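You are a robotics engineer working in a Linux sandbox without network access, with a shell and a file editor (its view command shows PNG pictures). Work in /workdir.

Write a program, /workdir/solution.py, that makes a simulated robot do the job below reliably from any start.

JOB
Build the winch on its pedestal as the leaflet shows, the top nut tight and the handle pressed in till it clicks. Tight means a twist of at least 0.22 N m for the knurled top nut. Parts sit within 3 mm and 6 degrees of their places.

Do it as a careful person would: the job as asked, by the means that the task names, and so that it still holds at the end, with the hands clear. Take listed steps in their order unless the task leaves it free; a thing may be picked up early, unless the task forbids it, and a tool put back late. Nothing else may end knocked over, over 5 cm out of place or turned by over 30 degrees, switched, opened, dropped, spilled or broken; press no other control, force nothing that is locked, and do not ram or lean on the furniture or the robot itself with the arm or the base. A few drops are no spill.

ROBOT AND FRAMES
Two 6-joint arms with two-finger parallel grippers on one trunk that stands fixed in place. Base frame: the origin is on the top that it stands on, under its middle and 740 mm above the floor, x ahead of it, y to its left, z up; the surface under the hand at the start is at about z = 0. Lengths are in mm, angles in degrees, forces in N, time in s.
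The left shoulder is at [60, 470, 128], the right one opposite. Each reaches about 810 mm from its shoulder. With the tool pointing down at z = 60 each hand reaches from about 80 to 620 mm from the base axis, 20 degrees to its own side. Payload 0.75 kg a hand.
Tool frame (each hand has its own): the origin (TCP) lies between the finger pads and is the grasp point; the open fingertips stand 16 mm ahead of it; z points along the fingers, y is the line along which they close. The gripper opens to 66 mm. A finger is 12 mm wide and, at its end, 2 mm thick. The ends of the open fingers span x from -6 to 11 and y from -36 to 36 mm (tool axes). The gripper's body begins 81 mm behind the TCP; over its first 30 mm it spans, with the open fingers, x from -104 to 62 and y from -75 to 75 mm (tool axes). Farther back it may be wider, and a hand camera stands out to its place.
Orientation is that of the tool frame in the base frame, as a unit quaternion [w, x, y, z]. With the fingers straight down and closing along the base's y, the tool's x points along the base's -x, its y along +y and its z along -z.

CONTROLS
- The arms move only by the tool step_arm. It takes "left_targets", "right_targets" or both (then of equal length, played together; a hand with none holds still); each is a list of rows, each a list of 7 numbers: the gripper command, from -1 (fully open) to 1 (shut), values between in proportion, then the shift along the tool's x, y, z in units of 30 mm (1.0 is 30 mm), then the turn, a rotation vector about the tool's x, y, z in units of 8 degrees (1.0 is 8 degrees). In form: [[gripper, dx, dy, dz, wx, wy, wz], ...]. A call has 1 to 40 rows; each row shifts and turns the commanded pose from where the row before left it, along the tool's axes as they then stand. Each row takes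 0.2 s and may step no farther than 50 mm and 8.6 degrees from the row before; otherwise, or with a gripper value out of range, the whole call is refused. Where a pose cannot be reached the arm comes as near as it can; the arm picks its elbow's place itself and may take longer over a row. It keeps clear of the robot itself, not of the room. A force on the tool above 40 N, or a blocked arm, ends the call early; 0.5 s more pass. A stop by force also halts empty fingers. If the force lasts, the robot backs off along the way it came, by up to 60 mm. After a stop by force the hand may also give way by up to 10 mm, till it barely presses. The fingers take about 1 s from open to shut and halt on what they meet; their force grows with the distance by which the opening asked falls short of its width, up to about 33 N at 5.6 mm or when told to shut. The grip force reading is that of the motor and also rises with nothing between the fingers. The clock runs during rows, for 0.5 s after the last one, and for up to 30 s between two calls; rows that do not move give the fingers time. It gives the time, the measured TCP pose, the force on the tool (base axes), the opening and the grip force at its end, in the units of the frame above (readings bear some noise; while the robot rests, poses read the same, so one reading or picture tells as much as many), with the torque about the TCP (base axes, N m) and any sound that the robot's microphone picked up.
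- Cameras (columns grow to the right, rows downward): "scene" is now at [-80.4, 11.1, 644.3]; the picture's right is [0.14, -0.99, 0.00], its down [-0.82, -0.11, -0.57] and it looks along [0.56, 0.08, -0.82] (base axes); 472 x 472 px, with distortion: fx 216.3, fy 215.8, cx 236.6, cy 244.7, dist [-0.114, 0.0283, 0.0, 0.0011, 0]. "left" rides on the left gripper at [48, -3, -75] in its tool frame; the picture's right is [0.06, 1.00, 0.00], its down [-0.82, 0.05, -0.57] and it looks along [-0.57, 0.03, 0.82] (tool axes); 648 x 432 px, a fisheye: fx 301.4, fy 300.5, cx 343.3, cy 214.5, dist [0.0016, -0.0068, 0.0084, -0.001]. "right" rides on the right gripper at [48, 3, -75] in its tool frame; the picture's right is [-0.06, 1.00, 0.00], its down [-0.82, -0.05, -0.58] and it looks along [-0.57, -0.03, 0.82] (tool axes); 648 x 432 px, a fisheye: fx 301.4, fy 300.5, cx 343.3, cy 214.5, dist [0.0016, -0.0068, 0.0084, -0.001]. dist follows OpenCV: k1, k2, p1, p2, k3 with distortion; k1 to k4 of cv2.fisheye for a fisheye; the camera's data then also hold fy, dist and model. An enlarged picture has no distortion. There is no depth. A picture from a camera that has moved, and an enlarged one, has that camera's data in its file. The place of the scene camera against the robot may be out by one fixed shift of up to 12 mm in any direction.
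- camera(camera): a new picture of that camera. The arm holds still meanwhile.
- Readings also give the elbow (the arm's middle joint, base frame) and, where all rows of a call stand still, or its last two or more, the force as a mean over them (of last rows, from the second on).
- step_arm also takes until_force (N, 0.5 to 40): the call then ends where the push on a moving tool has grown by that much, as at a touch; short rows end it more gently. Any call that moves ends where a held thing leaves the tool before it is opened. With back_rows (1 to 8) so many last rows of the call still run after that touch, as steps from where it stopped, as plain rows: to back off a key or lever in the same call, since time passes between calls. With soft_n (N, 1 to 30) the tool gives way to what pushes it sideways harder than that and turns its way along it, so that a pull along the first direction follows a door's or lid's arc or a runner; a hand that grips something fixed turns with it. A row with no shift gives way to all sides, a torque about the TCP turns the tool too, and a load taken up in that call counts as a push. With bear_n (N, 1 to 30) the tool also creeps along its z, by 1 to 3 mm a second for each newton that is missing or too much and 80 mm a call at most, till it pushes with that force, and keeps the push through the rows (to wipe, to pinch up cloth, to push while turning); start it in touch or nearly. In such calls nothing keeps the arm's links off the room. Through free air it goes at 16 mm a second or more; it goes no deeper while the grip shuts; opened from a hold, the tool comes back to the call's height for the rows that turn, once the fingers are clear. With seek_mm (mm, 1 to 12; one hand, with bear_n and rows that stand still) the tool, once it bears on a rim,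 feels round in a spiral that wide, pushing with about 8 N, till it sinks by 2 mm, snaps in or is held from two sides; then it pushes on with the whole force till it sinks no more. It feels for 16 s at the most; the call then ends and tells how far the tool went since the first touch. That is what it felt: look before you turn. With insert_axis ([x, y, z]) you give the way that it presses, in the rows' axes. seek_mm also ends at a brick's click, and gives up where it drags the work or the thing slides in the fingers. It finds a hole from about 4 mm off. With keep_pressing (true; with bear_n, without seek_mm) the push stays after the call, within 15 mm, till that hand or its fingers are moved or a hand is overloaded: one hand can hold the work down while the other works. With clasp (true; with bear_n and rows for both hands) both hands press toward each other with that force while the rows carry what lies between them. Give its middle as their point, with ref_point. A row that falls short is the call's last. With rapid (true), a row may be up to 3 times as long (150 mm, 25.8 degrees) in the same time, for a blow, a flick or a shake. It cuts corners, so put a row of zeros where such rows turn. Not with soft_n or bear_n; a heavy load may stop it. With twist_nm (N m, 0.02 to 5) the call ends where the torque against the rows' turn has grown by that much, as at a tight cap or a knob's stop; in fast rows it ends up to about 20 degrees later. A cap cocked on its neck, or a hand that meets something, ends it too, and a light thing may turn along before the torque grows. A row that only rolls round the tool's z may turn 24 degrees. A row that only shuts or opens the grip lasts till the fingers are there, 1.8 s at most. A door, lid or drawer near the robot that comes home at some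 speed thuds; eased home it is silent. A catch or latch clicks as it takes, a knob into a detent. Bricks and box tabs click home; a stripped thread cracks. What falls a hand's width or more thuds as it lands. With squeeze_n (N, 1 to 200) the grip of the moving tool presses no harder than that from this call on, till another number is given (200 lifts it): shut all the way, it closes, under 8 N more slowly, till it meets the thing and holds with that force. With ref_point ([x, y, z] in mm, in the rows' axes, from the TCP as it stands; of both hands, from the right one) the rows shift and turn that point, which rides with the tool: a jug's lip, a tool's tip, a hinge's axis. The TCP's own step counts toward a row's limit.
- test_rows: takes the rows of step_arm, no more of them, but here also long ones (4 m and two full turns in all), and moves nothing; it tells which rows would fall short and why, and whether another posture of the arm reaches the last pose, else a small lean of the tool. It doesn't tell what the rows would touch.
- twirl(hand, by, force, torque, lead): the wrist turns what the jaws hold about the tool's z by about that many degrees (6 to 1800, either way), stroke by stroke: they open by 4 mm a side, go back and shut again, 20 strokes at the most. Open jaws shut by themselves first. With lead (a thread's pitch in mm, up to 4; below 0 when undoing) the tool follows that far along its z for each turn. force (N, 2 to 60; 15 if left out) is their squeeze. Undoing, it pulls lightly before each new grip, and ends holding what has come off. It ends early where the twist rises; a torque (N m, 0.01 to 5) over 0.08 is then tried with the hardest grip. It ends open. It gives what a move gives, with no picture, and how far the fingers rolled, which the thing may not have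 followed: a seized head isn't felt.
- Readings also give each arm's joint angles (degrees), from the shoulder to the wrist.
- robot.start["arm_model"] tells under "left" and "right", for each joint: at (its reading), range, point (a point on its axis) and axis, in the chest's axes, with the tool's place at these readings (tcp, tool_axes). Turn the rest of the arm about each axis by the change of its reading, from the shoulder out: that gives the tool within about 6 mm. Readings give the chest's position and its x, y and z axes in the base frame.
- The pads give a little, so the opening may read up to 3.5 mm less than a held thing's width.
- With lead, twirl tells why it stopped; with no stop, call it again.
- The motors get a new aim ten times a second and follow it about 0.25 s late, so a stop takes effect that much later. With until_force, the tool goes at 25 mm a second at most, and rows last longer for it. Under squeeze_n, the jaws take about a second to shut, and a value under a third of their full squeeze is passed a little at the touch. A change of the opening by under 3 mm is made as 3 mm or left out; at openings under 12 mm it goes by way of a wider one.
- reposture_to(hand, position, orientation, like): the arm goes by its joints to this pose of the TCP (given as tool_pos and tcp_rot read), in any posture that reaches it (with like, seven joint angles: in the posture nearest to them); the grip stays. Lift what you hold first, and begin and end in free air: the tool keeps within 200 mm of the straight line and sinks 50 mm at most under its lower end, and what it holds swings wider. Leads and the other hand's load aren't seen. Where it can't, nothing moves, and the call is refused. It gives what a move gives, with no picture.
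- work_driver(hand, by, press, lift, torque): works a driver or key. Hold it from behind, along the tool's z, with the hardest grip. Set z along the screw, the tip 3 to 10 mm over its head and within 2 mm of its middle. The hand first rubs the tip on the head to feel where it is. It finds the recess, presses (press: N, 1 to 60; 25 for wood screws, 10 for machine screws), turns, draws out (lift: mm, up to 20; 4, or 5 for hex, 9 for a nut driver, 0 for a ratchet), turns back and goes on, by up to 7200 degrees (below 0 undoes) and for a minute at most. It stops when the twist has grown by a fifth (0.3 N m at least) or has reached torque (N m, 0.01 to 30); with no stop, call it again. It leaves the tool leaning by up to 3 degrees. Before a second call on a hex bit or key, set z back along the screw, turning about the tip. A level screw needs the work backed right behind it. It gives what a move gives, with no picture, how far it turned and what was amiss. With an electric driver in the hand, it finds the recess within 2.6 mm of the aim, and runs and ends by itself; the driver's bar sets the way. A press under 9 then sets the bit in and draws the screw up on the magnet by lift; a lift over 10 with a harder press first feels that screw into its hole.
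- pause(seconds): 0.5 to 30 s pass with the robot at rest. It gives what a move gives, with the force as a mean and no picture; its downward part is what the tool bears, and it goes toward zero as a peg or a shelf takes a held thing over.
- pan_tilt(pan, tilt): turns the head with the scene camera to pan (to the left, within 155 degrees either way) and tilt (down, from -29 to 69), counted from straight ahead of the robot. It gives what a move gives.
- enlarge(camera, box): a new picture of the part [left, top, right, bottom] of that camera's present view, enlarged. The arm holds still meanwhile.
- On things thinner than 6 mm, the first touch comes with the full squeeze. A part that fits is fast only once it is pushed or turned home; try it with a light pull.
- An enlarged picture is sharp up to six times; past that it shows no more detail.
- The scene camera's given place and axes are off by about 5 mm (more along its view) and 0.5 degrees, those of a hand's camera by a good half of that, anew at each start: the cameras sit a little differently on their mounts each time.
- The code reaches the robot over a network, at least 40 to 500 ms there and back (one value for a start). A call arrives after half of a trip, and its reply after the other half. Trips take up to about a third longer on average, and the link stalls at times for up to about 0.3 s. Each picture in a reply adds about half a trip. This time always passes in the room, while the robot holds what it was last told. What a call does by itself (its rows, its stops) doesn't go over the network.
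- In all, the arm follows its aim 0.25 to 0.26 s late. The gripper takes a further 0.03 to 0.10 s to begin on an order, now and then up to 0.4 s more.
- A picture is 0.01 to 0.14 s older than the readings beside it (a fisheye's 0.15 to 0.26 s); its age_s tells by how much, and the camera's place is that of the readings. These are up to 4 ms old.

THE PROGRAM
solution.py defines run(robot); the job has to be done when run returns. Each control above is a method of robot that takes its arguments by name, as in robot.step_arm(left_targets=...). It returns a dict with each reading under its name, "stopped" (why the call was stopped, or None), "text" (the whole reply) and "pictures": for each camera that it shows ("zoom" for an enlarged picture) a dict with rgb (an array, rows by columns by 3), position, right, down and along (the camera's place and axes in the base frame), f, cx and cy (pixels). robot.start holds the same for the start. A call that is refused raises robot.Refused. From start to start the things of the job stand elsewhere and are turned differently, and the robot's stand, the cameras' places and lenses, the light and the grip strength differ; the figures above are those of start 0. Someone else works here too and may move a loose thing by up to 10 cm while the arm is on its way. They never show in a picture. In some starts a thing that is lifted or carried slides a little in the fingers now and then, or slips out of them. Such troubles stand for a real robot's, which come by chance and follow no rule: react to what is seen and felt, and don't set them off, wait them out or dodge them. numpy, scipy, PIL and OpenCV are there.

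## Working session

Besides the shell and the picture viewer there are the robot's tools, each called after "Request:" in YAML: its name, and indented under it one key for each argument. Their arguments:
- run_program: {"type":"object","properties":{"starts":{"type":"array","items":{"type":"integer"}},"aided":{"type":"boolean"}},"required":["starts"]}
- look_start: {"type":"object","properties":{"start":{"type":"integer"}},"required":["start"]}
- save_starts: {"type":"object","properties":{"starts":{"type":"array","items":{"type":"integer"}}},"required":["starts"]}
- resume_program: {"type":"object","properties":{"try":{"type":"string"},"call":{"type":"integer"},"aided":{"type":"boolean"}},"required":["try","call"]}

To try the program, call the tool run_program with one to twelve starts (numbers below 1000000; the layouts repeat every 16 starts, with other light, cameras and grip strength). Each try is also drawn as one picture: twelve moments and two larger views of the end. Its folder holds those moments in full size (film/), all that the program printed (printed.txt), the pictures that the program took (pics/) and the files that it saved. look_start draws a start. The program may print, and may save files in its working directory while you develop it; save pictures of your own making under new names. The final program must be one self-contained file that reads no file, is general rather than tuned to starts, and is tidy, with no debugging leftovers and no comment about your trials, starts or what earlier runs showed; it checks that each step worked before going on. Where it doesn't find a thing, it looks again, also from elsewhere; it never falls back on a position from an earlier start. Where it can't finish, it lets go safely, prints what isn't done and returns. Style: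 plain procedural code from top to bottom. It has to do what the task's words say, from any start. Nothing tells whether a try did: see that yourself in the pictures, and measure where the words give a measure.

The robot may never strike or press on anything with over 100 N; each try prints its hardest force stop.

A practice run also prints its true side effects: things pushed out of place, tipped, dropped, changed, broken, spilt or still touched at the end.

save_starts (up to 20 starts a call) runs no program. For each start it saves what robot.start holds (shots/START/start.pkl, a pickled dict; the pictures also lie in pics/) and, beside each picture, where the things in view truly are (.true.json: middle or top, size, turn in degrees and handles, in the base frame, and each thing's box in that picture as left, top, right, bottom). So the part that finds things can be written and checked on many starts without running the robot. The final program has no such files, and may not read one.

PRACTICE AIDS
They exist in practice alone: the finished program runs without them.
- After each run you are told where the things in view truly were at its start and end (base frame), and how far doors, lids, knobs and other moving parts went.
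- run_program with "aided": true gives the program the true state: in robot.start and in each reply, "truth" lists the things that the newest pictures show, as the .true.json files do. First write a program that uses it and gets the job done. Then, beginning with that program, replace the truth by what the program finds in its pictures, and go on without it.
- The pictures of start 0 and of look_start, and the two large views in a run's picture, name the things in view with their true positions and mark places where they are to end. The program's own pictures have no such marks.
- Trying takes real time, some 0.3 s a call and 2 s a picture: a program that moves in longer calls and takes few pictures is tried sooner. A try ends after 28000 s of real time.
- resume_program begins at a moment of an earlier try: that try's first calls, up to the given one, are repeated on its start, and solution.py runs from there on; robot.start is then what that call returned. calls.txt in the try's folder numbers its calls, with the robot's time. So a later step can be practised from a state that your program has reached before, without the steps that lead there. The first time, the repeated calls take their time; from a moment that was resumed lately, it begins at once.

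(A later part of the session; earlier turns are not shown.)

```bash
cd /workdir && cat src/00_head.py src/10_geometry.py src/20_arm.py src/30_paths.py
```

```text
"""Builds the self-tailing winch on its pedestal, part by part as the leaflet shows."""
import itertools
import re

import cv2
import numpy as np
from numpy.linalg import inv, norm
from scipy.optimize import least_squares
from scipy.spatial.distance import cdist
from scipy.spatial.transform import Rotation
from debug import *  #D

# ---------------------------------------------------------------- the robot
HANDS = ('left', 'right')
OTHER = {'left': 'right', 'right': 'left'}
SHOULDER = {'left': np.array([60., 470, 128]), 'right': np.array([60., -470, 128])}
TURN_SIGN = {'left': -1, 'right': 1}
UPPER_ARM, FOREARM, HAND_LENGTH = (60, 0, 300), 300, 200
JOINT_RANGE = np.array([[-60, -100, 16, -150, 14, -174], [150, 68, 176, 150, 125, 174]])
PARK_POSTURE = np.array([5., -35, 108, 0, 100, 0])
MAST = [[-45, 0, 0, 0, 0, 65, 700], [0, 0, 0, 0, 0, 58, 40]]
HEAD_POSES = ((0, 58), (15, 52), (-15, 52))
MIDDLE_POSTURE = np.array([45., -10, 75, 0, 100, 0])
JOINT_SETS = np.array(list(itertools.product((0, 1), repeat=6)))[1:]
FREE_AIR = 28
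ESCAPE_STEPS = np.array([12 * np.array(step) / norm(step) for step in itertools.product((-1, 0, 1), (-1, 0, 1), (0, 1))
                         if any(step)])
# The joints give under weight: the links' weights (kg), each joint's softness, and its play, unloaded and per degree of sag.
LINK_WEIGHTS = (0.24, 0.3, 0.67)
SOFTNESS = np.array([0, 0.137, 0.0865, 0.42, 0.324, 0])
PLAY = np.array([[0.26, 0.06, 0.27, 0.13, 0.12, 0.22], [0, 0.47, 0.3, 0.05, 0, 0]])
JITTER = np.array([0.08, 0.1, 0.12, 0.12, 0.15, 0.15])
# How far the six joint readings, the shoulder's place and the camera's seat may be out.
ERROR_SPREAD = np.array([3.] * 6 + [12, 12, 5] + [5] * 3 + [1.2] * 3)
MAP_SCALE, VIEW_REACH = 1.5, 330
WORK_AREA = [(-50, -570, 0), (780, -570, 0), (780, 700, 0), (-50, 700, 0)]
LOOKOUTS = np.array([(x, y) for y, xs in zip((470, 200, -70, -340), [(140, 350, 560), (560, 350, 140)] * 2) for x in xs])
FAINTEST_EDGE = 0.004
SEARCH_PATTERN = [(0, 0)] * 2 + [(r * np.cos(a), r * np.sin(a)) for r, n in ((1.3, 6), (2.6, 10))
                                 for a in np.arange(n) * 2 * np.pi / n]

# The gripping face of a finger (x, z in the hand's frame), whose end is at z = 16.
PAD = np.array([(-1.9, 16), (8.1, 16), (13, 0), (-7.6, 0)])

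# ---------------------------------------------------------------- the pedestal, from the foot of its post
POST_TOP, BOSS_TOP, POCKET_TOP = 183.1, 37.3, 38
BOSSES = ((0, 35), (0, -35))
BASE_POCKETS = ((29.9, 22.1, 141), (-29.9, -22.1, -39))
DRUM_POCKETS = ((0, 26, 180), (0, -26, 0))

# ---------------------------------------------------------------- the parts, each from the middle of its foot
# section: the cut (radius, height) through a round part, over its top from the inside to the outside.
# width: across the fingers.  bite: how far the fingers reach down over the top.  leans: of the hand, camera side up.
# turns: the hand's headings against the part.  alike: the turn after which the part looks the same (0: any).
SMALL_LEANS = (35, 40, 30, -30, -40)
TOPPLED_LEANS = (40, 45, -45, -50, -55)
RING_LEANS = (40, 25, 10, 0, -15, -30, -40)
KINDS = {
    'pedestal': dict(section=[(0, 120), (8.39, 120), (8.39, 181.6), (9.65, POST_TOP), (13.73, POST_TOP), (14.95, 181.6),
                              (14.95, 50), (18, 50), (18, 25), (61.9, 25), (61.9, 20)], alike=180),
    'pin': dict(section=[(0, 30), (3, 30), (4, 29), (4, 1)], width=8, bite=10, leans=SMALL_LEANS),
    'gear': dict(section=[(4.25, 0), (4.25, 12), (16, 12), (16, 0)], width=31.5, bite=8, leans=SMALL_LEANS,
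                 turns=(11.25,), alike=22.5),
    'pawl': dict(section=[(0, 14), (8.5, 14), (8.5, 0)], width=17, bite=6.5, leans=SMALL_LEANS, turns=(90, -90), alike=360),
    'washer': dict(section=[(15.25, 1), (15.25, 4), (16.25, 5), (24.45, 5), (24.95, 4.5), (24.95, 0.5)], width=50, bite=7,
                   leans=(45,) + RING_LEANS),
    'cage': dict(section=[(15.35, 1), (15.35, 23), (16.35, 24), (20.5, 24), (21, 23.5), (21, 0.5)], width=42, bite=13,
                 leans=(45,) + RING_LEANS),
    'spacer': dict(section=[(15.3, 1), (15.3, 9), (16.3, 10), (19.95, 10), (20.45, 9.5), (20.45, 0.5)], width=41, bite=7,
                   leans=(45,) + RING_LEANS),
    'drum': dict(section=[(21.3, 31), (21.3, 89), (22.3, 90), (39, 90), (39, 86), (31, 83), (28, 79), (28, 48), (30, 45),
                          (57, 33.5), (59.9, 29.5), (59.9, 0)], width=56, bite=30, leans=(-80,),
                 turns=range(0, 180, 15), alike=180, over='cage', weight=0.5),
    'deep jaw': dict(section=[(15.3, 22), (15.3, 33), (16.3, 34), (21, 34), (22, 33), (22, 24), (42, 19), (42, 0)],
                     width=44, bite=7.5, leans=RING_LEANS),
    'ring': dict(section=[(22.3, 1), (22.3, 8), (23.3, 9), (26.95, 9), (27.45, 8.5), (27.45, 0.5)], width=55, bite=6.5,
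                 leans=RING_LEANS),
    'flat jaw': dict(section=[(15.3, 1), (15.3, 14), (16.3, 15), (21, 15), (22, 14), (22, 6.3), (42, 4.5), (42, 1)],
                     width=44, bite=6.5, leans=RING_LEANS),
    'feeder': dict(section=[(15.25, 1), (15.25, 8), (16.25, 9), (22.45, 9), (22.95, 8.5), (22.95, 0.5)], width=46, bite=6.5,
                   leans=RING_LEANS, turns=(0, 25, -25, 50, -50, 180, 155, -155, 130, -130), alike=360),
    'nut': dict(section=[(15.3, 1), (15.3, 11), (16.3, 12), (24.45, 12), (25, 11.5), (25, 0.5)], width=50.5, bite=8,
                leans=(0, -8, -15, 15, -25, 25, -40)),
    'spindle': dict(section=[(0, 104), (8.6, 104), (8.6, 121), (9.6, 122), (11.95, 122), (12.45, 121.5), (12.45, 100),
                             (8, 100), (8, 1)], width=25, bite=13, leans=(-20, -40, 0, 20, 40, 45, -50), over='nut',
                    weight=0.2),
    'handle': dict(section=[(0, 30), (12, 30), (16, 26), (16, 14), (8.3, 14), (8.3, 1), (7, -0.4)], width=19.5, bite=15,
                   leans=(0, -12, 15, -25, 30, -40, 45, -55, 60), turns=(0, 180), alike=360, over='spindle', weight=0.3),
    'knob': dict(section=[(0, 122), (9, 122), (16, 116), (13.3, 106), (15.5, 79), (14, 43)]),
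}
# The handle's bar from the head to the knob (x, half width, underside, top), and where along it its weight lies.
BAR = np.array([(13, 11, 16, 28), (178, 8.5, 29, 41)])
KNOB, BALANCE = 192, 128
PAWL_TOP = [(-8, 1.55), (-6, 3.63), (-2.85, 3.63), (7.25, 1.47)]
PAWL_SIDE = [(-8.5, 1.7), (-6.2, 4), (-2.8, 4), (8.5, 1.6)]
POCKET_RIMS = ([(-10, 2.5), (-6.7, 5.5), (-2.6, 5.5), (10, 2.9)], [(-11.2, 3), (-7.2, 6.7), (-2.5, 6.7), (11.2, 3.8)])

# ---------------------------------------------------------------- how things look
# A colour is its tones less those of the mat round about, and how much they vary.
COLOURS = {
    'steel': ((0.2, 0.29, 0.02), (0.35, 0.11, 0.09)), 'white': ((0.3, 0.28, 0.02), (0.2, 0.1, 0.07)),
    'black': ((-0.2, 0.27, 0), (0.22, 0.1, 0.07)), 'brass': ((0, 0.5, 0.34), (0.35, 0.15, 0.12)),
    'yellow': ((0.1, 0.33, 0.39), (0.25, 0.13, 0.13)), 'blue': ((0, -0.04, -0.24), (0.3, 0.15, 0.1)),
    'red': ((-0.1, 1, 0.03), (0.4, 0.3, 0.15)), 'wood': ((0.2, 0.38, 0.17), (0.25, 0.1, 0.07)),
    'not mat': ((0, 0, 0), (0.4, 0.1, 0.1)),
}
# The colour of a part, and rings (radius, height) on which it shows from above.
PAINT = {
    'drum': ('steel', (31, 90), (52, 36)), 'deep jaw': ('black', (36, 21), (19, 34)), 'flat jaw': ('black', (36, 5), (19, 15)),
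    'cage': ('black', (18, 24)), 'ring': ('yellow', (25, 9)), 'nut': ('brass', (20, 12)), 'gear': ('brass', (9, 12)),
    'washer': ('white', (20, 5)), 'spacer': ('blue', (18, 10)), 'feeder': ('steel', (19, 9)), 'pin': ('steel', (2, 30)),
    'pawl': ('steel',), 'spindle': ('steel',),
}
# The holders and the leaflet as obstacles (see block), and how parts rest in the rack (y, z, roll).
FURNITURE = {
    'rack': [[0, -46, 0, 27, 69, 0, 19], [0, -152, 0, 27, 39, 0, 6], [0, -146, 0, 27, 3, 0, 12], [0, -169, 0, 27, 3, 0, 12],
             [0, 0, 0, 0, 0, 16, 40]],
    'stand': [[0, 0, 0, 0, 0, 21, 22], [0, 0, 0, 23, 23, 0, 4], [0, 85, 0, 12, 70, 0, 5], [0, 158, 0, 12, 9, 0, 34]],
    'leaflet': [[100 + z / 4, 0, 0, 100 - z / 4, 210, 0, z + 15] for z in range(0, 265, 20)],
}
IN_RACK = {'washer': [(-159, 12, 0), (-141, 11.5, -18), (-177, 11.5, 18)], 'spindle': [(0, 4, 0)]}
BIGGEST_FIRST = (['leaflet'], ['rack'], ['drum'], ['handle'], ['stand'], ['spindle', 'deep jaw', 'flat jaw'],
                 ['cage', 'ring', 'nut', 'gear', 'washer', 'spacer', 'feeder'], ['pawl', 'pin'])

# ---------------------------------------------------------------- the leaflet's steps
# The part, what carries it, its seat there (x, y, z, turn), and the heights over the seat at which it is clear of
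# the work, at which its close fit begins, and at which it may be let go.
DROPS = (2, 10, 20, 35, 50)
STEPS = [dict(zip(('kind', 'on', 'seat', 'clear', 'entry', 'release'), row)) for row in [
    *[('pin', 'pedestal', (x, y, 25, 0), 12.3, 12.3, (1,)) for x, y in BOSSES],
    *[('gear', 'pedestal', (x, y, BOSS_TOP, 0), 17.7, 17.7, (1,)) for x, y in BOSSES],
    *[('pawl', 'pedestal', (x, y, POCKET_TOP - 5, turn), 5, 5, (1,)) for x, y, turn in BASE_POCKETS],
    *[(kind, 'pedestal', (0, 0, z, 0), POST_TOP - z, POST_TOP - z, DROPS)
      for kind, z in (('washer', 52), ('cage', 57), ('spacer', 81), ('cage', 91))],
    ('drum', 'pedestal', (0, 0, 27, 90), 156, 58, (1,)),
    *[('pawl', 'drum', (x, y, 94, turn), 5, 5, (1,)) for x, y, turn in DRUM_POCKETS],
    ('deep jaw', 'pedestal', (0, 0, 117, 0), 66, 45, DROPS[:2]),
    ('ring', 'pedestal', (0, 0, 141, 0), 42, 10, (2, 5)),
    ('flat jaw', 'pedestal', (0, 0, 151, 0), 32, 32, (1,)),
    ('feeder', 'pedestal', (0, 0, 166, 180), 17, 17, (1,)),
    ('nut', 'pedestal', (0, 0, 181, 0), 2, 2, (0,)),
    ('spindle', 'pedestal', (0, 0, 84, 0), 99, 99, (1,)),
    ('handle', 'pedestal', (0, 0, 192, -90), 14, 14, (2,)),
]]

THREAD_LEAD, NUT_TIGHT, NUT_TWIST = 2, 175, 0.35

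ARM, JOB = {}, {}


class Trouble(Exception):
    """A step did not work."""


# ---------------------------------------------------------------- geometry
# Poses are 4 x 4 matrices (or stacks of them), lengths mm, angles degrees.

def about(axis, degrees):
    """The turn about the x, y or z axis (0, 1, 2)."""
    a = np.radians(degrees)
    i, j = (axis + 1) % 3, (axis + 2) % 3
    m = np.zeros(np.shape(a) + (4, 4))
    m[..., axis, axis] = m[..., 3, 3] = 1
    m[..., i, i] = m[..., j, j] = np.cos(a)
    m[..., j, i], m[..., i, j] = np.sin(a), -np.sin(a)
    return m


def shift(x, y, z):
    m = np.tile(np.eye(4), np.broadcast(x, y, z).shape + (1, 1))
    m[..., 0, 3], m[..., 1, 3], m[..., 2, 3] = x, y, z
    return m


def pose(six):
    """The pose of a shift and a rotation vector."""
    m = np.eye(4)
    m[:3, 3] = six[:3]
    m[:3, :3] = cv2.Rodrigues(np.radians(np.asarray(six[3:], float)))[0]
    return m


def six_of(m):
    return np.r_[m[:3, 3], Rotation.from_matrix(m[:3, :3]).as_rotvec(degrees=True)]


def carry(m, points):
    """Points taken through a pose."""
    points = np.asarray(points, float)
    moved = points @ np.swapaxes(m[..., :3, :3], -1, -2)
    return moved + (m[..., :3, 3] if points.ndim == 1 else m[..., None, :3, 3])


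def nudged(m, six, point=(0, 0, 0)):
    """A pose shifted, and turned about a point of its own, along the outer axes."""
    centre = carry(m, point)
    return shift(*centre) @ pose(six) @ shift(*-centre) @ m


def gap(a, b, point=(0, 0, 0)):
    """The nudge that takes pose a to pose b."""
    return np.r_[carry(b, point) - carry(a, point), six_of(b @ inv(a))[3:]]


def wrap(degrees):
    return (degrees + 180) % 360 - 180


def heading(v):
    return np.degrees(np.arctan2(v[..., 1], v[..., 0]))


def lean_of(m):
    """How far a pose's z axis is from upright."""
    return np.degrees(np.arccos(np.clip(m[..., 2, 2], -1, 1)))


def slopes(function, x, step=0.01):
    """A function's value and its derivatives."""
    value = function(x)
    return value, np.stack([(function(x + d) - value) / step for d in step * np.eye(len(x))], -1)


# ---------------------------------------------------------------- the arms' kinematics

def chain(h, q):
    """The elbow, wrist and tool frames at joint angles q."""
    q = np.asarray(q, float)
    s = TURN_SIGN[h]
    elbow = shift(*SHOULDER[h]) @ about(2, s * q[..., 0]) @ about(1, q[..., 1]) @ shift(*UPPER_ARM)
    wrist = elbow @ about(1, q[..., 2]) @ shift(0, 0, FOREARM)
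    tool = wrist @ about(2, s * q[..., 3]) @ about(1, q[..., 4]) @ about(2, s * q[..., 5])
    return elbow, wrist, tool @ shift(0, 0, HAND_LENGTH)


def solve_chain(h, tool):
    """The joint angles of a tool frame; not-a-number beyond the reach."""
    s = TURN_SIGN[h]
    w = tool[..., :3, 3] - HAND_LENGTH * tool[..., :3, 2] - SHOULDER[h]
    upper, offset = norm(UPPER_ARM), np.degrees(np.arctan2(UPPER_ARM[0], UPPER_ARM[2]))
    d = norm(w, axis=-1)
    with np.errstate(invalid='ignore'):
        at_shoulder = np.degrees(np.arccos((upper ** 2 + d ** 2 - FOREARM ** 2) / (2 * upper * d)))
        at_elbow = np.degrees(np.arccos((upper ** 2 + FOREARM ** 2 - d ** 2) / (2 * upper * FOREARM)))
    lift = np.degrees(np.arccos(w[..., 2] / d)) - at_shoulder - offset
    bend = 180 - at_elbow + offset
    m = about(1, -lift - bend) @ about(2, -heading(w)) @ tool
    return np.stack([s * heading(w), lift, bend, s * heading(m[..., :2, 2]), lean_of(m),
                     s * heading(m[..., 2, :2] * [-1, 1])], -1)


def camera_pose(h, q, errors=None):
    """Where a hand's camera truly is at the joint readings q."""
    e = ARM[h]['errors'] if errors is None else errors
    return shift(*e[6:9]) @ chain(h, q + e[:6])[2] @ ARM[h]['mount'] @ pose(e[9:])


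def hand_pose(h, q=None):
    """Where the fingers truly are, now or at the joint readings q."""
    return camera_pose(h, ARM[h]['q'] if q is None else q) @ inv(ARM[h]['eye'])


def joints_for(h, hand):
    """The joint readings at which the fingers truly are at this pose."""
    e = ARM[h]['errors']
    tool = shift(*-e[6:9]) @ hand @ ARM[h]['eye'] @ inv(ARM[h]['mount'] @ pose(e[9:]))
    return solve_chain(h, tool) - e[:6]


def joint_room(q):
    """The degrees left to the nearest joint limit, or till the wrist is over the shoulder; below zero out of reach."""
    lift, bend = np.radians(q[..., 1]), np.radians(q[..., 2])
    outward = UPPER_ARM[0] * np.cos(lift) + UPPER_ARM[2] * np.sin(lift) + FOREARM * np.sin(lift + bend)
    room = np.minimum(q - JOINT_RANGE[0], JOINT_RANGE[1] - q).min(-1)
    return np.nan_to_num(np.minimum(room, (outward - 70) / 4), nan=-90)


def droop(h, q):
    """How far each joint's command lies from its reading at rest, and the friction's play about that."""
    elbow, wrist, tool = chain(h, q + np.eye(7, 6, -1))
    heights = [elbow[:, 2, 3], wrist[:, 2, 3], carry(tool, (-15, 0, -105))[:, 2], carry(tool, (3, 0, 15))[:, 2]]
    energy = np.r_[LINK_WEIGHTS, ARM[h]['weight']] @ heights
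    sag = SOFTNESS * (energy[1:] - energy[0])
    return sag, PLAY[0] + PLAY[1] * abs(sag)


# ---------------------------------------------------------------- moving

def take_readings(reply):
    JOB['clicked'] |= bool(re.search('heard:.*(click|snap)', reply['text']))
    for h, arm in ARM.items():
        tool = shift(*reply[h + '_tool_pos'])
        tool[:3, :3] = Rotation.from_quat(np.roll(reply[h + '_tcp_rot'], -1)).as_matrix()
        arm['q'] = solve_chain(h, tool)
        if joint_room(arm['q']) < -20:
            arm['q'] = np.delete(reply[h + '_joint angles'], 2)
        arm['tool'] = tool
        arm['width'], arm['force'] = reply[h + '_grip_width'], np.array(reply[h + '_force'])
        arm['reply'] = reply  #D


def play(h, aims, **options):
    """Commands a list of joint angles, one a row. Returns why the arm stopped, or None."""
    arm = ARM[h]
    for first in range(0, len(aims), 40):
        part = [arm['aim']] + list(aims[first:first + 40])
        tools = chain(h, part)[2]
        steps = [six_of(inv(a) @ b) / [30, 30, 30, 8, 8, 8] for a, b in zip(tools, tools[1:])]
        rows = [[arm['grip']] + np.where(abs(step) < 1e-9, 0, step).tolist() for step in steps]
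        reply = JOB['robot'].step_arm(**{h + '_targets': rows}, **options)
        arm['aim'] = part[-1]
        take_readings(reply)
        note_call(h, reply)  #D
        stopped = reply['stopped'] or ('out of reach' if 'out of reach' in reply['text'] else None)
        if stopped:
            arm['aim'], arm['adrift'] = arm['q'] + droop(h, arm['q'])[0], True
        if arm['thing'] and ('left the tool' in reply['text'] or arm['width'] < KINDS[arm['thing']['kind']]['width'] / 2):
            kind = arm['thing']['kind']
            part_with(h, pose_of(arm['thing']), 'lost')
            raise Trouble('the %s slipped out' % kind)
        if stopped:
            return stopped
    return None


def spaced(h, way, pace=1.0):
    """Rows along a way of joint angles, each within what a row may step."""
    way = np.array(way)
    fine = np.vstack([way[:1]] + [np.linspace(a, b, 13)[1:] for a, b in zip(way, way[1:])])
    tools = chain(h, fine)[2]
    far = norm(np.diff(tools[:, :3, 3], axis=0), axis=1)
    turned = np.degrees(norm(np.diff(tools[:, :3, :3], axis=0), axis=(1, 2))) / np.sqrt(2)
    cost = np.max([far / 42, turned / 7.5, abs(np.diff(fine, axis=0)).max(1) / 12], 0) / pace
    total = np.r_[0, np.cumsum(cost + 1e-9)]
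    marks = np.linspace(0, total[-1], int(total[-1]) + 2)[1:]
    return list(np.stack([np.interp(marks, total, column) for column in fine.T], 1))


def follow(h, way, pace=1.0, wait=2, **options):
    """Leads the joints' readings along a way, allowing for sag and friction. At the end each joint is aimed at the
    middle of its play, where it does not creep."""
    arm = ARM[h]
    bias = np.clip(arm['bias'], -1, 1)
    aims, last = [arm['aim']], arm['q']
    for q in way:
        sag, slack = droop(h, q)
        aims.append(q + sag + bias + slack * np.clip((q - last) / 0.3, -1, 1))
        last = q
    stopped = play(h, spaced(h, aims, pace) + aims[-1:] * wait + [last + sag + bias], **options)
    lag = aims[-1] - arm['q'] - sag
    arm['bias'] = bias / 2 if stopped else np.clip(bias, lag - slack, lag + slack)
    return stopped


def line(h, start, goal):
    """The joint readings along a straight move of the hand."""
    change = gap(start, goal)
    count = 1 + int(max(norm(change[:3]) / 12, norm(change[3:]) / 5))
    return joints_for(h, np.array([nudged(start, change * k / count) for k in range(1, count + 1)]))


def glide(h, goal, pace=0.5, wait=2):
    way = line(h, hand_pose(h), goal)
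    if joint_room(way).min() < -3:
        raise Trouble('the %s arm cannot reach' % h)
    return follow(h, way, pace, wait)


def creep(h, goal, point, tolerance):
    """One small correction toward a hand pose. Friction and the motors' jitter make every joint that moves
    miss a little, so only those move that are worth it; the others are aimed at the middle of their play."""
    arm = ARM[h]
    q = arm['q']
    sag, slack = droop(h, q)
    miss, effect = slopes(lambda x: gap(goal, hand_pose(h, x), point) / tolerance, q)
    best = None
    for moving in JOINT_SETS:
        part = effect * moving
        change = -np.linalg.solve(part.T @ part + 0.3 * np.eye(6), part.T @ miss)
        cost = norm(miss + effect @ change) ** 2 + norm(part * JITTER) ** 2
        if best is None or cost < best[0]:
            best = cost, change
    rest = q + best[1] + sag + arm['bias']
    aim = rest + slack * np.sign(best[1].round(4))
    stopped = play(h, spaced(h, [arm['aim'], aim], 0.25) + [aim] * 2 + [rest])
    lag, moved = aim - arm['q'] - sag, arm['q'] - q
    bias = np.where(abs(moved) > 0.08, 0.5 * (arm['bias'] + lag - slack * np.sign(moved)), arm['bias'])
    arm['bias'] = np.clip(bias, lag - slack, lag + slack)
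    note_creep(h, best[1], moved, arm['bias'])  #D
    return stopped


def settle(h, goal, point=(0, 0, 0), across=0.5, up=1.0, turn=0.8, tries=12):
    """Brings a point of the hand to its place at this pose. Tells whether it got within the tolerances."""
    tolerance = np.array([across, across, up, turn, turn, turn])
    for attempt in range(tries + 1):
        miss = gap(goal, hand_pose(h), point) / tolerance
        note_settle(h, attempt, miss * tolerance)  #D
        if max(norm(miss[:2]), abs(miss[2:]).max()) < 1 + 0.6 * attempt / tries:
            return True
        if attempt == tries or creep(h, goal, point, tolerance):
            return False


def set_fingers(h, width):
    """Opens the fingers to a width; at 0 they shut on what is between them."""
    arm = ARM[h]
    grip = float(np.clip(1 - width / 33, -1, 1))
    if grip != arm['grip']:
        arm['grip'] = grip
        play(h, [arm['aim']] * 2)


def reposture(h, q):
    """Goes by the robot's own joint move, after which the commanded pose is known exactly."""
    tool = chain(h, q)[2]
    take_readings(JOB['robot'].reposture_to(
        hand=h, position=tool[:3, 3].tolist(), like=np.insert(q, 2, 0).tolist(),
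        orientation=np.roll(Rotation.from_matrix(tool[:3, :3]).as_quat(), 1).tolist()))
    ARM[h].update(aim=np.array(q, float), adrift=False)


# ---------------------------------------------------------------- keeping clear
# An obstacle is an upright rounded block: x, y, turn, half length, half width, rounding, top.

def block(x, y, radius, top, turn=0, length=0, width=0):
    return [x, y, turn, length, width, radius, top]


def hand_balls(width):
    """Balls (x, y, z, radius) that stand for a gripper with its fingers this far apart."""
    balls = []
    for z in (16, 10, 3, -5, -14, -24, -34, -45):
        k = (16 - z) / 61
        for x in np.linspace(-4 - 22 * k, 9 + 20 * k, 3 + int(4 * k)):
            balls += [(x, s * (width / 2 + t), z, 0) for s in (-1, 1) for t in (0, 2.5 + 21.5 * k)]
    balls += [(x, s * (width / 2 + t), -58, 0) for x in (-19, 0, 19) for s in (-1, 1) for t in (0, 12, 24)]
    balls += [(x, y, z, 0) for x, z in ((19, -70), (0, -70), (-19, -70), (30, -94), (-30, -94))
              for y in np.linspace(-75, 75, 13)]
    balls += [(x, y, z, 0) for x, z in ((-87, -90), (-95, -93), (-104, -113), (-68, -130), (-70, -97), (-50, -100))
              for y in (-22, -7, 7, 22)]
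    balls += [(x, y, z, 0) for x, z in ((54, -70), (63, -83), (50, -93), (41, -80)) for y in (-11, 0, 11)]
    balls += [(0, y, -115, 33) for y in (-15, 15)] + [(0, 0, z, 36) for z in (-145, -175, -200, -225)]
    return np.array(balls, float)


def distances(balls, obstacles):
    """How far each ball is from the nearest obstacle."""
    o = np.array(obstacles, float).reshape(-1, 7)
    flat = balls.reshape(-1, 4)
    near = flat[:, 2] - flat[:, 3]
    for x, y, turn, length, width, radius, top in o:
        size = np.hypot(length, width) + radius + 80
        k = np.flatnonzero((abs(flat[:, 0] - x) < size) & (abs(flat[:, 1] - y) < size) & (flat[:, 2] < top + 80))
        local = abs((flat[k, :2] - (x, y)) @ about(2, turn)[:2, :2])
        side = norm(np.maximum(local - (length, width), 0), axis=1) - radius
        above = flat[k, 2] - top
        apart = np.where((side > 0) & (above > 0), np.hypot(side, above), np.maximum(side, above))
        near[k] = np.minimum(near[k], apart - flat[k, 3])
    return near.reshape(balls.shape[:-1])


def arm_balls(h, q, width, load=None):
    """The balls of a hand, of what it holds and of its forearm, at a stack of joint readings."""
    own = hand_balls(width) if load is None else np.vstack([hand_balls(width), load])
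    elbow, wrist, _ = chain(h, q + ARM[h]['errors'][:6])
    forearm = np.stack([elbow[:, :3, 3] * k + wrist[:, :3, 3] * (1 - k) for k in np.linspace(0.15, 1, 6)], 1)
    centres = np.concatenate([carry(hand_pose(h, q), own[:, :3]), forearm + ARM[h]['errors'][6:9]], 1)
    radii = np.broadcast_to(np.r_[own[:, 3], [42] * 6], centres.shape[:2])
    return np.dstack([centres, radii])


def present_balls(h):
    return arm_balls(h, ARM[h]['q'][None], ARM[h]['width'], ARM[h]['load'])[0]


def clearance(h, q, width, obstacles, load=None, tips=0, theirs=None):
    """The least distance of an arm from the obstacles, the top and the other arm, for a stack of joint readings.
    The fingers' ends count as so much (tips) farther off; theirs are the other arm's balls, if not its present ones."""
    q = np.atleast_2d(q)
    clear = np.full(len(q), -99.0)
    ok = joint_room(q) > -10
    if ok.any():
        balls = arm_balls(h, q[ok], width, load)
        apart = distances(balls, obstacles)
        own = hand_balls(width)
        apart[:, :len(own)] += tips * np.clip((own[:, 2] + 20) / 30, 0, 1)
        clear[ok] = apart.min(1)
    theirs = present_balls(OTHER[h]) if theirs is None else theirs
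    if ok.any() and len(theirs):
        theirs = np.vstack([theirs[theirs[:, 3] > 0], theirs[::5]])
        mine = np.concatenate([balls[:, ::4], balls[:, -12:]], 1)
        between = cdist(mine[..., :3].reshape(-1, 3), theirs[:, :3]) - theirs[:, 3] - mine[..., 3].reshape(-1, 1)
        clear[ok] = np.minimum(clear[ok], between.reshape(len(mine), -1).min(1) - 20)
    return clear


def risen(h, q, height):
    """A way straight up by this height, drawn in toward the shoulder where the arm's reach ends."""
    start = hand_pose(h, q)
    inward = SHOULDER[h][:2] - start[:2, 3]
    way, drawn = [], 0
    for up in np.arange(20, height + 10, 20):
        pulls = drawn + np.arange(0, 45, 4.0)
        x, y = np.outer(inward / norm(inward), pulls)
        options = joints_for(h, shift(x, y, up) @ start)
        good = (joint_room(options) > min(1, joint_room(q) - 1)) & (abs(options - q).max(1) < 90)
        if not good.any():
            break
        q, drawn = options[good.argmax()], pulls[good.argmax()]
        way.append(q)
    return way


def escape(h, q, obstacles):
    """A way from the joint readings q out into free air, each step toward the most room."""
    arm = ARM[h]
    way, clear = [q], clearance(h, q, arm['width'], obstacles, arm['load'])[0]
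    while clear < FREE_AIR + 4 and len(way) < 20:
        options = joints_for(h, shift(*ESCAPE_STEPS.T) @ hand_pose(h, way[-1]))
        good = (joint_room(options) > min(1, joint_room(q) - 1)) & (abs(options - way[-1]).max(1) < 25)
        clears = np.where(good, clearance(h, options, arm['width'], obstacles, arm['load']), -99)
        best = (clears + 0.25 * ESCAPE_STEPS[:, 2]).argmax()
        if clears[best] < clear - 0.5:
            break
        way.append(options[best])
        clear = clears[best]
    return way


def through(knots):
    return [q for a, b in zip(knots, knots[1:]) for q in np.linspace(a, b, 3 + int(abs(b - a).max() / 2.5))[1:]]


def route(h, goal, obstacles):
    """A clear way to the joint readings goal: straight, or else out, up, across and down."""
    arm = ARM[h]

    def clear_of(way):
        return clearance(h, np.array(way), arm['width'], obstacles, arm['load'])
    way = through([arm['q'], goal])
    hands = hand_pose(h, np.array(way))[:, :3, 3]
    wanted = [clear_of(q) - 2 + 0.25 * norm(hands - hand_pose(h, q)[:3, 3], axis=1) for q in (arm['q'], goal)]
    if (clear_of(way) > np.minimum(FREE_AIR, np.min(wanted, 0))).all():
        return way
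    out, back = escape(h, arm['q'], obstacles), escape(h, goal, obstacles)
    wanted = min(FREE_AIR, clear_of([out[-1], back[-1]]).min() - 2)
    offsets = np.random.default_rng(0).normal(size=(20, 6)) * np.linspace(3, 25, 20)[:, None]
    offsets[:, 1] -= np.linspace(15, 50, 20)
    vias = np.clip((out[-1] + back[-1]) / 2 + offsets, JOINT_RANGE[0] + 8, JOINT_RANGE[1] - 8)
    best = None
    for via in [[], *vias[:, None], [MIDDLE_POSTURE]]:
        for level in (0, 110, 150, 190, 230, 270, 310) if len(via) == 0 else (0, 250):
            up, down = ([q] + risen(h, q, level - hand_pose(h, q)[2, 3]) for q in (out[-1], back[-1]))
            way = up[1:] + through([up[-1], *via, down[-1]]) + down[-2::-1]
            clear = clear_of(way).min()
            if best is None or clear > best[0]:
                best = clear, out[1:] + way + back[-2::-1]
            if clear >= wanted:
                return best[1]
    if best[0] < min(12, wanted):
        raise Trouble('no clear way for the %s arm' % h)
    return best[1]


def travel(h, goal):
    """Takes an arm through free air to the joint readings goal."""
    arm = ARM[h]
    if arm['adrift']:
        reposture(h, arm['aim'])
    stopped = follow(h, route(h, goal, all_obstacles()), 0.7 if arm['load'] is not None else 1.0, 3)
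    if stopped:
        raise Trouble('the %s arm was stopped on its way: %s' % (h, stopped))


def park(h):
    if abs(ARM[h]['q'] - PARK_POSTURE).max() > 5:
        travel(h, PARK_POSTURE)
```

```bash
cd /workdir && cat src/40_vision.py src/50_calibrate.py src/55_pedestal.py
```

```text
# ---------------------------------------------------------------- cameras

def given_pose(picture):
    m = shift(*picture['position'])
    u, _, v = np.linalg.svd(np.array([picture['right'], picture['down'], picture['along']], float).T)
    m[:3, :3] = u @ v
    return m


def project(picture, points):
    """The pixels of points given in the camera's own frame."""
    x, y, z = points[..., 0], points[..., 1], points[..., 2]
    k = picture.get('dist')
    if picture.get('model') == 'fisheye':
        r = np.hypot(x, y) + 1e-9
        angle = np.arctan2(r, z)
        scale = angle * np.polyval([k[3], k[2], k[1], k[0], 1], angle ** 2) / r
        u, v = x * scale, y * scale
    else:
        u, v = x / np.maximum(z, 1e-3), y / np.maximum(z, 1e-3)
        if k is not None:
            r2 = np.minimum(u * u + v * v, 4)
            scale = np.polyval([k[4], k[1], k[0], 1], r2)
            u, v = (u * scale + 2 * k[2] * u * v + k[3] * (r2 + 2 * u * u),
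                    v * scale + 2 * k[3] * u * v + k[2] * (r2 + 2 * v * v))
    return np.stack([picture['f'] * u + picture['cx'], picture.get('fy', picture['f']) * v + picture['cy']], -1)


def pixels(picture, points):
    """The pixels of points of the room."""
    return project(picture, carry(inv(picture['pose']), points))


def snap(camera, points=None, margin=10):
    """A new picture; with points (in the camera's own frame), an enlarged one that takes them in."""
    if points is None:
        reply = JOB['robot'].camera(camera=camera)
    else:
        whole = JOB['lens'][camera]
        size = np.array(whole['rgb'].shape[1::-1])
        spots = np.clip(project(whole, np.asarray(points, float)), 0, size)
        half = np.clip(np.ptp(spots, axis=0).max() / 2 + margin, 40, size.min() / 2)
        middle = np.clip((spots.min(0) + spots.max(0)) / 2, half, size - half)
        reply = JOB['robot'].enlarge(camera=camera, box=[int(v) for v in np.r_[middle - half, middle + half]])
    picture = dict(next(iter(reply['pictures'].values())), camera=camera)
    if camera in ARM:
        picture.update(q=ARM[camera]['q'], width=ARM[camera]['width'], pose=camera_pose(camera, ARM[camera]['q']))
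    else:
        picture['pose'] = given_pose(picture)
    note_picture(picture, reply)  #D
    return picture


def sample(image, spots):
    spots = spots.astype(np.float32)
    return cv2.remap(image, spots[..., 0], spots[..., 1], cv2.INTER_LINEAR, borderMode=cv2.BORDER_REPLICATE)


def tones(picture):
    """Log brightness and two colour differences, in which an edge is as strong in shade as in light."""
    if 'tones' not in picture:
        level = np.log(cv2.GaussianBlur(picture['rgb'].astype(np.float32), (0, 0), 1.0) + 4) / 2
        picture['tones'] = np.dstack([level.mean(2), 1.5 * (level[..., 0] - level[..., 1]), level[..., 1] - level[..., 2]])
    return picture['tones']


# ---------------------------------------------------------------- fitting a thing's edges to pictures
# Edges are rows of a point and the direction of the edge there, in the thing's own frame.

def circle(radius, z, centre=(0, 0), count=40):
    a = (np.arange(count) + 0.5) * 2 * np.pi / count
    return np.c_[centre[0] + radius * np.cos(a), centre[1] + radius * np.sin(a), np.full(count, z),
                 -np.sin(a), np.cos(a), np.zeros(count)]


def segment(a, b, count=8):
    a, b = np.array(a, float), np.array(b, float)
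    return np.c_[a + (np.arange(count)[:, None] + 0.5) / count * (b - a), np.tile((b - a) / norm(b - a), (count, 1))]


def polygon(corners, z, spacing=1.5):
    corners = np.c_[corners, np.full(len(corners), z)]
    return np.vstack([segment(a, b, 1 + int(norm(b - a) / spacing)) for a, b in zip(corners, np.roll(corners, -1, 0))])


def flanks(low, high, eye, count=10):
    """The two outlines, seen from the eye, of an upright cylinder or cone between two circles (radius, height)."""
    (r0, z0), (r1, z1) = low, high
    at_eye = r0 + (r1 - r0) * (eye[2] - z0) / (z1 - z0)
    spread = np.degrees(np.arccos(np.clip(at_eye / (norm(eye[:2]) + 1e-9), -1, 1)))
    ways = [about(2, heading(eye) + s * spread)[:2, 0] for s in (-1, 1)]
    return np.vstack([segment([*r0 * way, z0], [*r1 * way, z1], count) for way in ways])


def behind(points, eye, radius, low, high, centre=(0, 0)):
    """Which points an upright cylinder hides from the eye."""
    ray, start = eye - points[:, :3], points[:, :2] - centre
    a, b = (ray[:, :2] ** 2).sum(1) + 1e-9, (start * ray[:, :2]).sum(1)
    square = b * b - a * ((start ** 2).sum(1) - radius ** 2)
    root = np.sqrt(np.maximum(square, 0))
    levels = np.sort((np.array([low, high]) - points[:, 2:3]) / (ray[:, 2:] + 1e-9), axis=1)
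    enter = np.maximum(np.maximum((-b - root) / a, levels[:, 0]), 0)
    return (square > 0) & (np.minimum(np.minimum((root - b) / a, levels[:, 1]), 1) > enter)


def edge_pixels(picture, seen, edges):
    """Where edges lie in a picture, and their normals; seen is the thing's pose in the camera's frame."""
    spots = project(picture, carry(seen, edges[:, :3]))
    along = project(picture, carry(seen, edges[:, :3] + 0.1 * edges[:, 3:6])) - spots
    along /= norm(along, axis=1, keepdims=True) + 1e-12
    return spots, along[:, ::-1] * [-1, 1]


def uncovered(picture, spots, border=4):
    """Which pixels lie in the picture and are not behind the camera's own fingers."""
    height, width = picture['rgb'].shape[:2]
    inside = ((spots > border) & (spots < (width - border - 1, height - border - 1))).all(-1)
    if 'fingers' not in picture:
        picture['fingers'] = finger_mask(picture)
    return inside & (picture['fingers'][np.clip(spots[..., 1], 0, height - 1).astype(int),
                                        np.clip(spots[..., 0], 0, width - 1).astype(int)] == 0)


def nearest_edges(picture, spots, normals, reach):
    """How far along each normal the likeliest edge of the picture lies, and its strength."""
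    steps = np.arange(-reach - 2, reach + 3.0)
    across = spots[:, None] + steps[:, None] * normals[:, None]
    strip = sum(sample(tones(picture), across + k * normals[:, None, ::-1] * [-1, 1]) for k in (-2, 0, 2)) / 3
    slope = norm(strip[:, 2:] - strip[:, :-2], axis=2) / 2
    peaks = (slope[:, 1:-1] >= slope[:, 2:]) & (slope[:, 1:-1] > slope[:, :-2])
    score = peaks * np.sqrt(slope[:, 1:-1]) * np.exp(-(steps[2:-2] / reach) ** 2)
    rows, best = np.arange(len(spots)), score.argmax(1) + 1
    before, top, after = slope[rows, best - 1], slope[rows, best], slope[rows, best + 1]
    offset = steps[best + 1] + np.clip(0.5 * (before - after) / (before - 2 * top + after - 1e-12), -0.5, 0.5)
    return offset, top * (score.max(1) > 0)


def fit_edges(pictures, edges_from, seen_in, x, spread, reaches=(10, 6, 4, 3), prior=None):
    """Fits the numbers x so that a thing's edges lie on those of the pictures. seen_in(x, picture) is the thing's
    pose in the camera's frame, edges_from(eye, picture) its visible edges, spread how far x may be from the prior.
    Returns x, the share of the visible edges that were met, their number, and what the pictures tell about x."""
    x = np.array(x, float)
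    prior = x.copy() if prior is None else prior
    stiffness = np.diag(1 / np.asarray(spread, float) ** 2)
    for reach in reaches:
        misses, effects, count = [np.zeros(0)], [np.zeros((0, len(x)))], 0
        for picture in pictures:
            seen = seen_in(x, picture)
            edges = edges_from(inv(seen)[:3, 3], picture)
            spots, normals = edge_pixels(picture, seen, edges)
            keep = uncovered(picture, spots)
            if not keep.any():
                continue
            edges, spots, normals = edges[keep], spots[keep], normals[keep]
            offset, strength = nearest_edges(picture, spots, normals, reach)
            effect = slopes(lambda y: (project(picture, carry(seen_in(y, picture), edges[:, :3])) * normals).sum(1), x)[1]
            misses.append(-offset[strength > FAINTEST_EDGE])
            effects.append(effect[strength > FAINTEST_EDGE])
            count += len(edges)
        miss, effect, change = np.concatenate(misses), np.vstack(effects), np.zeros(len(x))
        for scale in np.linspace(reach / 2, reach / 5, 8):
            weight = 1 / (1 + ((miss + effect @ change) / scale) ** 2) ** 2
            told = effect.T @ (effect * weight[:, None])
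            change = -np.linalg.solve(told + stiffness, effect.T @ (weight * miss) + stiffness @ (x - prior))
        x += change
    return x, (abs(miss + effect @ change) < 1.2).sum() / max(count, 1), count, told


def slide_to_match(picture, guesses, edges, reach):
    """Of some guesses at a thing's pose in the camera's frame, the one that matches the picture best when it is
    slid by up to reach pixels. Returns its index, the slide and the match."""
    shrink = max(1.0, reach / 30)
    key = ('ridges', round(shrink, 1))
    shrink = key[1]
    if key not in picture:
        small = cv2.resize(tones(picture), None, fx=1 / shrink, fy=1 / shrink, interpolation=cv2.INTER_AREA)
        small = cv2.GaussianBlur(small, (0, 0), 1.0)
        free = uncovered(picture, (np.dstack(np.meshgrid(*map(np.arange, small.shape[1::-1]))) + 0.5) * shrink)
        gx, gy = cv2.Sobel(small, -1, 1, 0) / 8, cv2.Sobel(small, -1, 0, 1) / 8
        picture[key] = []
        for a in np.arange(8) * np.pi / 8:
            ridge = norm(gx * np.float32(np.cos(a)) + gy * np.float32(np.sin(a)), axis=2)
            ridge /= ridge + 0.02
            picture[key].append(np.pad((ridge - cv2.GaussianBlur(ridge, (0, 0), 6)) * free, 70))
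    ridges, r = picture[key], int(reach / shrink) + 1
    best = None
    for index, seen in enumerate(guesses):
        spots, normals = edge_pixels(picture, seen, edges)
        match = np.zeros((2 * r + 1, 2 * r + 1), np.float32)
        corners = np.round((spots + 0.5) / shrink - 0.5).astype(int) + 70 - r
        for (u, v), k in zip(corners, np.round(heading(normals) / 22.5).astype(int) % 8):
            if 0 <= u < ridges[k].shape[1] - 2 * r and 0 <= v < ridges[k].shape[0] - 2 * r:
                match += ridges[k][v:v + 2 * r + 1, u:u + 2 * r + 1]
        v, u = np.unravel_index(match.argmax(), match.shape)
        if best is None or match[v, u] / len(edges) > best[2]:
            best = index, np.array([u - r, v - r]) * shrink, match[v, u] / len(edges)
    return best


# ---------------------------------------------------------------- learning where the hands truly are

def finger_mask(picture):
    """The pixels that the camera's own fingers may cover."""
    mask = np.zeros(picture['rgb'].shape[:2], np.uint8)
    if picture['camera'] in ARM:
        arm = ARM[picture['camera']]
        for side in (-1, 1):
            corners = [(x, side * (picture['width'] / 2 + y), z) for x, y, z in
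                       ((-1.9, 0, 16), (8.1, 0, 16), (8.1, 1.5, 16), (-24, 6, -45), (22, 6, -45), (22, 26, -45), (-24, 26, -45),
                        (19, 4, -66), (19, 26, -66))]
            points = np.array([np.linspace(a, b, 8) for a, b in itertools.combinations(corners, 2)]).reshape(-1, 3)
            spots = np.clip(project(picture, carry(inv(arm['eye']), points)), -5000, 5000)
            cv2.fillConvexPoly(mask, cv2.convexHull(spots.astype(np.int32)), 1)
        size = 3 + 2 * int(picture['f'] * arm['eye_doubt'] / 100)
        mask = cv2.dilate(mask, np.ones((size, size), np.uint8))
    return mask


def pedestal_edges(eye, picture=None):
    plate = np.array([(79.6, 84.6, 19.2), (-79.6, 84.6, 19.2), (-79.6, -84.6, 19.2), (79.6, -84.6, 19.2)])
    edges = [segment(a, b, 20) for a, b in zip(plate, np.roll(plate, -1, 0)) if (eye - (a + b) / 2)[:2] @ (a + b)[:2] < 0]
    edges += [circle(3.45, 20.5, (x, y), 14) for x in (-67, 67) for y in (-72, 72)]
    edges += [circle(3.45, 25, 52 * about(2, a)[:2, 0], 14) for a in (0, -40, 140, 180)]
    edges += [circle(61.9, 24.4, count=50), flanks((15, 85), (15, 165), eye, 14), flanks((18, 28), (18, 47), eye, 3)]
    edges += [circle(radius, 37.6, boss, 13) for boss in BOSSES for radius in (9, 5.14)]
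    if eye[2] > POST_TOP + 30:
        edges += [circle(13.73, POST_TOP, count=20), circle(9.65, POST_TOP, count=20), circle(8.39, 181.5, count=20)]
    edges = np.vstack(edges)
    return edges[~behind(edges, eye, 14.4, 20, 175) & ~behind(edges, eye, 17.5, 20, 49)]


def viewing_poses(h, target, width, distances, elevations, rolls=24, azimuths=18):
    """Reachable and clear joint readings from which a hand's camera looks at a point."""
    d, e, a, r = (v.ravel() for v in np.meshgrid(distances, elevations, np.arange(azimuths) * 360 / azimuths,
                                                 np.arange(rolls) * 360 / rolls))
    cameras = shift(*target) @ about(2, a) @ about(1, -90 - e) @ about(2, r) @ shift(0, 0, -d) @ about(0, -8)
    q = joints_for(h, cameras @ inv(ARM[h]['eye']))
    q = q[joint_room(q) > 6]
    q = q[np.linspace(0, len(q) - 1, min(len(q), 400)).astype(int)]
    return q[clearance(h, q, width, all_obstacles(), ARM[h]['load']) > 30]


def sight_pedestal(h):
    """Finds the pedestal in a new picture and improves the arm's model by it."""
    arm = ARM[h]
    seen = inv(camera_pose(h, arm['q'])) @ JOB['pedestal']
    edges = pedestal_edges(inv(seen)[:3, 3])
    effect = slopes(lambda e: gap(seen, inv(camera_pose(h, arm['q'], e)) @ JOB['pedestal'], (0, 0, 50)), arm['errors'])[1]
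    doubt = np.sqrt(np.diag(effect @ inv(arm['knowledge']) @ effect.T))
    angle = (2.2 * norm(doubt[:2]) + 3) / norm(seen[:3, 3])
    picture = snap(h, carry(seen, edges[:, :3]), 8 + 300 * angle)
    seen = inv(picture['pose']) @ JOB['pedestal']
    middle = carry(seen, edges[:, :3].mean(0))
    rolls = np.linspace(-1, 1, 1 + 2 * int(doubt[5] + 0.5)) * 2 * doubt[5] * (doubt[5] >= 0.5)
    guesses = [pose(np.r_[0, 0, 0, middle / norm(middle) * roll]) @ seen for roll in rolls]
    index, slide, _ = slide_to_match(picture, guesses, edges, min(angle * picture['f'], 150))
    axis = np.cross(middle, middle + np.r_[slide * middle[2] / picture['f'], 0]) / (middle @ middle)
    seen = pose(np.r_[0, 0, 0, np.degrees(axis)]) @ guesses[index]
    x, share, count, told = fit_edges([picture], pedestal_edges, lambda x, _: nudged(seen, x, (0, 0, 50)), np.zeros(6),
                                      [15] * 3 + [3] * 3, (12, 8, 5, 4, 3))
    note('sight', h, doubt, slide, x, share, count)  #D
    note_fit(picture, nudged(seen, x, (0, 0, 50)), pedestal_edges)  #D
    if share < 0.5 or count < 150:
        return False
    spread = 9 * inv(told + 1e-3 * np.eye(6)) + np.diag([0.15, 0.15, 0.3, 0.1, 0.1, 0.1]) ** 2
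    arm['sightings'].append((picture['q'], nudged(seen, x, (0, 0, 50)), np.linalg.cholesky(inv(spread)).T))
    fit_arm(h)
    return True


def fit_arm(h):
    """The errors of an arm's readings that best explain all its sightings of the pedestal."""
    arm = ARM[h]
    q, seen, weight = (np.array(v) for v in zip(*arm['sightings']))

    def misses(errors):
        expected = inv(camera_pose(h, q, errors)) @ JOB['pedestal']
        turned = Rotation.from_matrix((expected @ inv(seen))[:, :3, :3]).as_rotvec(degrees=True)
        off = np.c_[carry(expected, (0, 0, 50)) - carry(seen, (0, 0, 50)), turned]
        return np.r_[np.einsum('nij,nj->ni', weight, off).ravel(), errors / ERROR_SPREAD]
    result = least_squares(misses, arm['errors'], loss='soft_l1', f_scale=2.0)
    arm['errors'], arm['knowledge'] = result.x, result.jac.T @ result.jac + 0.2 * np.diag(ERROR_SPREAD ** -2.0)
    note('arm', h, result.x, np.sqrt(np.mean(result.fun ** 2)))  #D


def calibrate(h):
    """The joint readings are degrees off. Pictures of the pedestal from the most telling postures show by how much."""
    arm = ARM[h]
    centre = carry(JOB['pedestal'], (0, 0, 60))
    options = viewing_poses(h, centre, 66, (240, 310, 400), (35, 50, 65, 80), 12, 12)
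    effects = []
    for q in options:
        seen = inv(camera_pose(h, q)) @ JOB['pedestal']
        effect = slopes(lambda e: gap(seen, inv(camera_pose(h, q, e)) @ JOB['pedestal'], (0, 0, 50)), arm['errors'])[1]
        effects.append(effect / np.array([0.3, 0.3, 0.7, 0.25, 0.25, 0.15])[:, None])
    effects = np.array(effects)
    worth = np.zeros(len(options))
    for attempt in range(20):
        if len(arm['sightings']) >= 11:
            return
        gain = np.linalg.slogdet(np.eye(6) + effects @ inv(arm['knowledge']) @ effects.transpose(0, 2, 1))[1]
        best = (gain * (1 - abs(options - arm['q']).max(1) / 700) + worth).argmax()
        worth[best] = -1e3
        travel(h, options[best])
        sight_pedestal(h)
    if len(arm['sightings']) < 7:
        raise Trouble('the %s camera does not see the pedestal well' % h)


def finger_edges(eye, picture):
    half = picture['width'] / 2
    return np.vstack([segment((a[0], s * (half + a[1]), a[2]), (b[0], s * (half + b[1]), b[2]), count)[1:last]
                      for s in (-1, 1) for a, b, count, last in (((8.1, -0.1, 16), (-1.9, -0.1, 15.9), 14, 13),
                                                                 ((-1.9, -0.1, 15.9), (-18.35, 4.5, -30), 30, 20),
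                                                                 ((8.1, 1.5, 16), (15.75, 16, -20), 24, 14))])


def find_fingers(h):
    """Finds the camera's seat on the hand from pictures of the fingers at three openings."""
    arm = ARM[h]
    seen = inv(arm['mount'])
    pictures = []
    for width in (14, 40, 66):
        set_fingers(h, width)
        picture = snap(h, carry(seen, [(0, width / 2 + 10, 20), (0, -width / 2 - 10, 20), (10, 0, -10)]), 15)
        picture['fingers'] = np.zeros(picture['rgb'].shape[:2], np.uint8)
        pictures.append(picture)
    slide = slide_to_match(picture, [seen], finger_edges(None, picture), 45)[1]
    seen = shift(*slide * seen[2, 3] / picture['f'], 0) @ seen
    x, share, _, _ = fit_edges(pictures, finger_edges, lambda x, _: nudged(seen, x), np.zeros(6), [4] * 3 + [0.15] * 3,
                               (20, 14, 9, 6, 4, 3))
    note('fingers', h, six_of(arm['mount'] @ nudged(seen, x)), share)  #D
    for picture in pictures: note_fit(picture, nudged(seen, x), finger_edges)  #D
    if share > 0.7:
        arm['eye'], arm['eye_doubt'] = inv(nudged(seen, x)), 0.8
    return share > 0.7


def wake_up(robot):
    JOB.clear()
    JOB.update(robot=robot, lens=robot.start['pictures'], fixtures=[], furniture={}, unknown=[], tried=[], clicked=False,
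               things=[dict(kind=step['kind'], state='lost', pose=np.eye(4)) for step in STEPS])
    JOB['not there'] = []
    for h in HANDS:
        ARM[h] = dict(errors=np.zeros(15), knowledge=np.diag(ERROR_SPREAD ** -2.0), sightings=[], grip=-1.0,
                      thing=None, load=None, weight=0, bias=np.zeros(6), adrift=True, eye_doubt=7)
    take_readings(robot.start)
    for h, arm in ARM.items():
        arm['mount'] = arm['eye'] = inv(arm['tool']) @ given_pose(JOB['lens'][h])
        arm['aim'] = arm['q'] + droop(h, arm['q'])[0]


# ---------------------------------------------------------------- finding the pedestal

def top_view(picture, image, xs, ys, z):
    """An image of a picture as seen straight from above on the level z, with rows along x and columns along y."""
    points = np.dstack(np.broadcast_arrays(xs[:, None], ys[None], z))
    return sample(image, pixels(picture, points.reshape(-1, 3)).reshape(len(xs), len(ys), 2))


def find_pedestal():
    """Looks for an orange patch on the mat that has the pedestal's edges."""
    xs, ys = np.arange(0, 800, 5.0), np.arange(-600, 600, 5.0)
    for pan, tilt in HEAD_POSES:
        JOB['robot'].pan_tilt(pan=pan, tilt=tilt)
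        whole = JOB['lens']['scene'] = snap('scene')
        orange = np.float32(top_view(whole, tones(whole), xs, ys, 20)[..., 1] > 0.15)
        patch = 2 * cv2.blur(orange, (29, 29)) - 3 * cv2.blur(orange, (57, 57))
        for attempt in range(3):
            i, j = np.unravel_index(patch.argmax(), patch.shape)
            patch[max(i - 20, 0):i + 20, max(j - 20, 0):j + 20] = -9
            guess = inv(whole['pose']) @ shift(xs[i], ys[j], 0)
            picture = snap('scene', carry(guess, np.vstack([circle(135, 20), circle(40, POST_TOP)])[:, :3]), 0)
            guess = inv(picture['pose']) @ shift(xs[i], ys[j], 0)
            guesses = guess @ about(2, np.arange(-90, 90, 2.5))
            edges = pedestal_edges(inv(guess)[:3, 3])
            index, slide, _ = slide_to_match(picture, guesses, edges, 35 * picture['f'] / guess[2, 3])
            seen = shift(*slide * guess[2, 3] / picture['f'], 0) @ guesses[index]
            x, share, count, _ = fit_edges([picture], pedestal_edges, lambda x, _: nudged(seen, x), np.zeros(6),
                                           [10] * 3 + [1] * 3, (10, 7, 5, 4, 3))
            note_fit(picture, nudged(seen, x), pedestal_edges, '%.2f' % share)  #D
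            found = picture['pose'] @ nudged(seen, x)
            note('pedestal', xs[i], ys[j], slide, six_of(found), share, count)  #D
            if share > 0.5 and lean_of(found) < 4 and abs(found[2, 3]) < 35:
                JOB['pedestal'] = shift(*found[:2, 3], 0) @ about(2, wrap(2 * heading(found[:, 0])) / 2)
                JOB['base'] = dict(kind='pedestal', pose=JOB['pedestal'], state='built')
                JOB['fixtures'] = pedestal_blocks()
                return
    raise Trouble('the pedestal is not to be seen')
```

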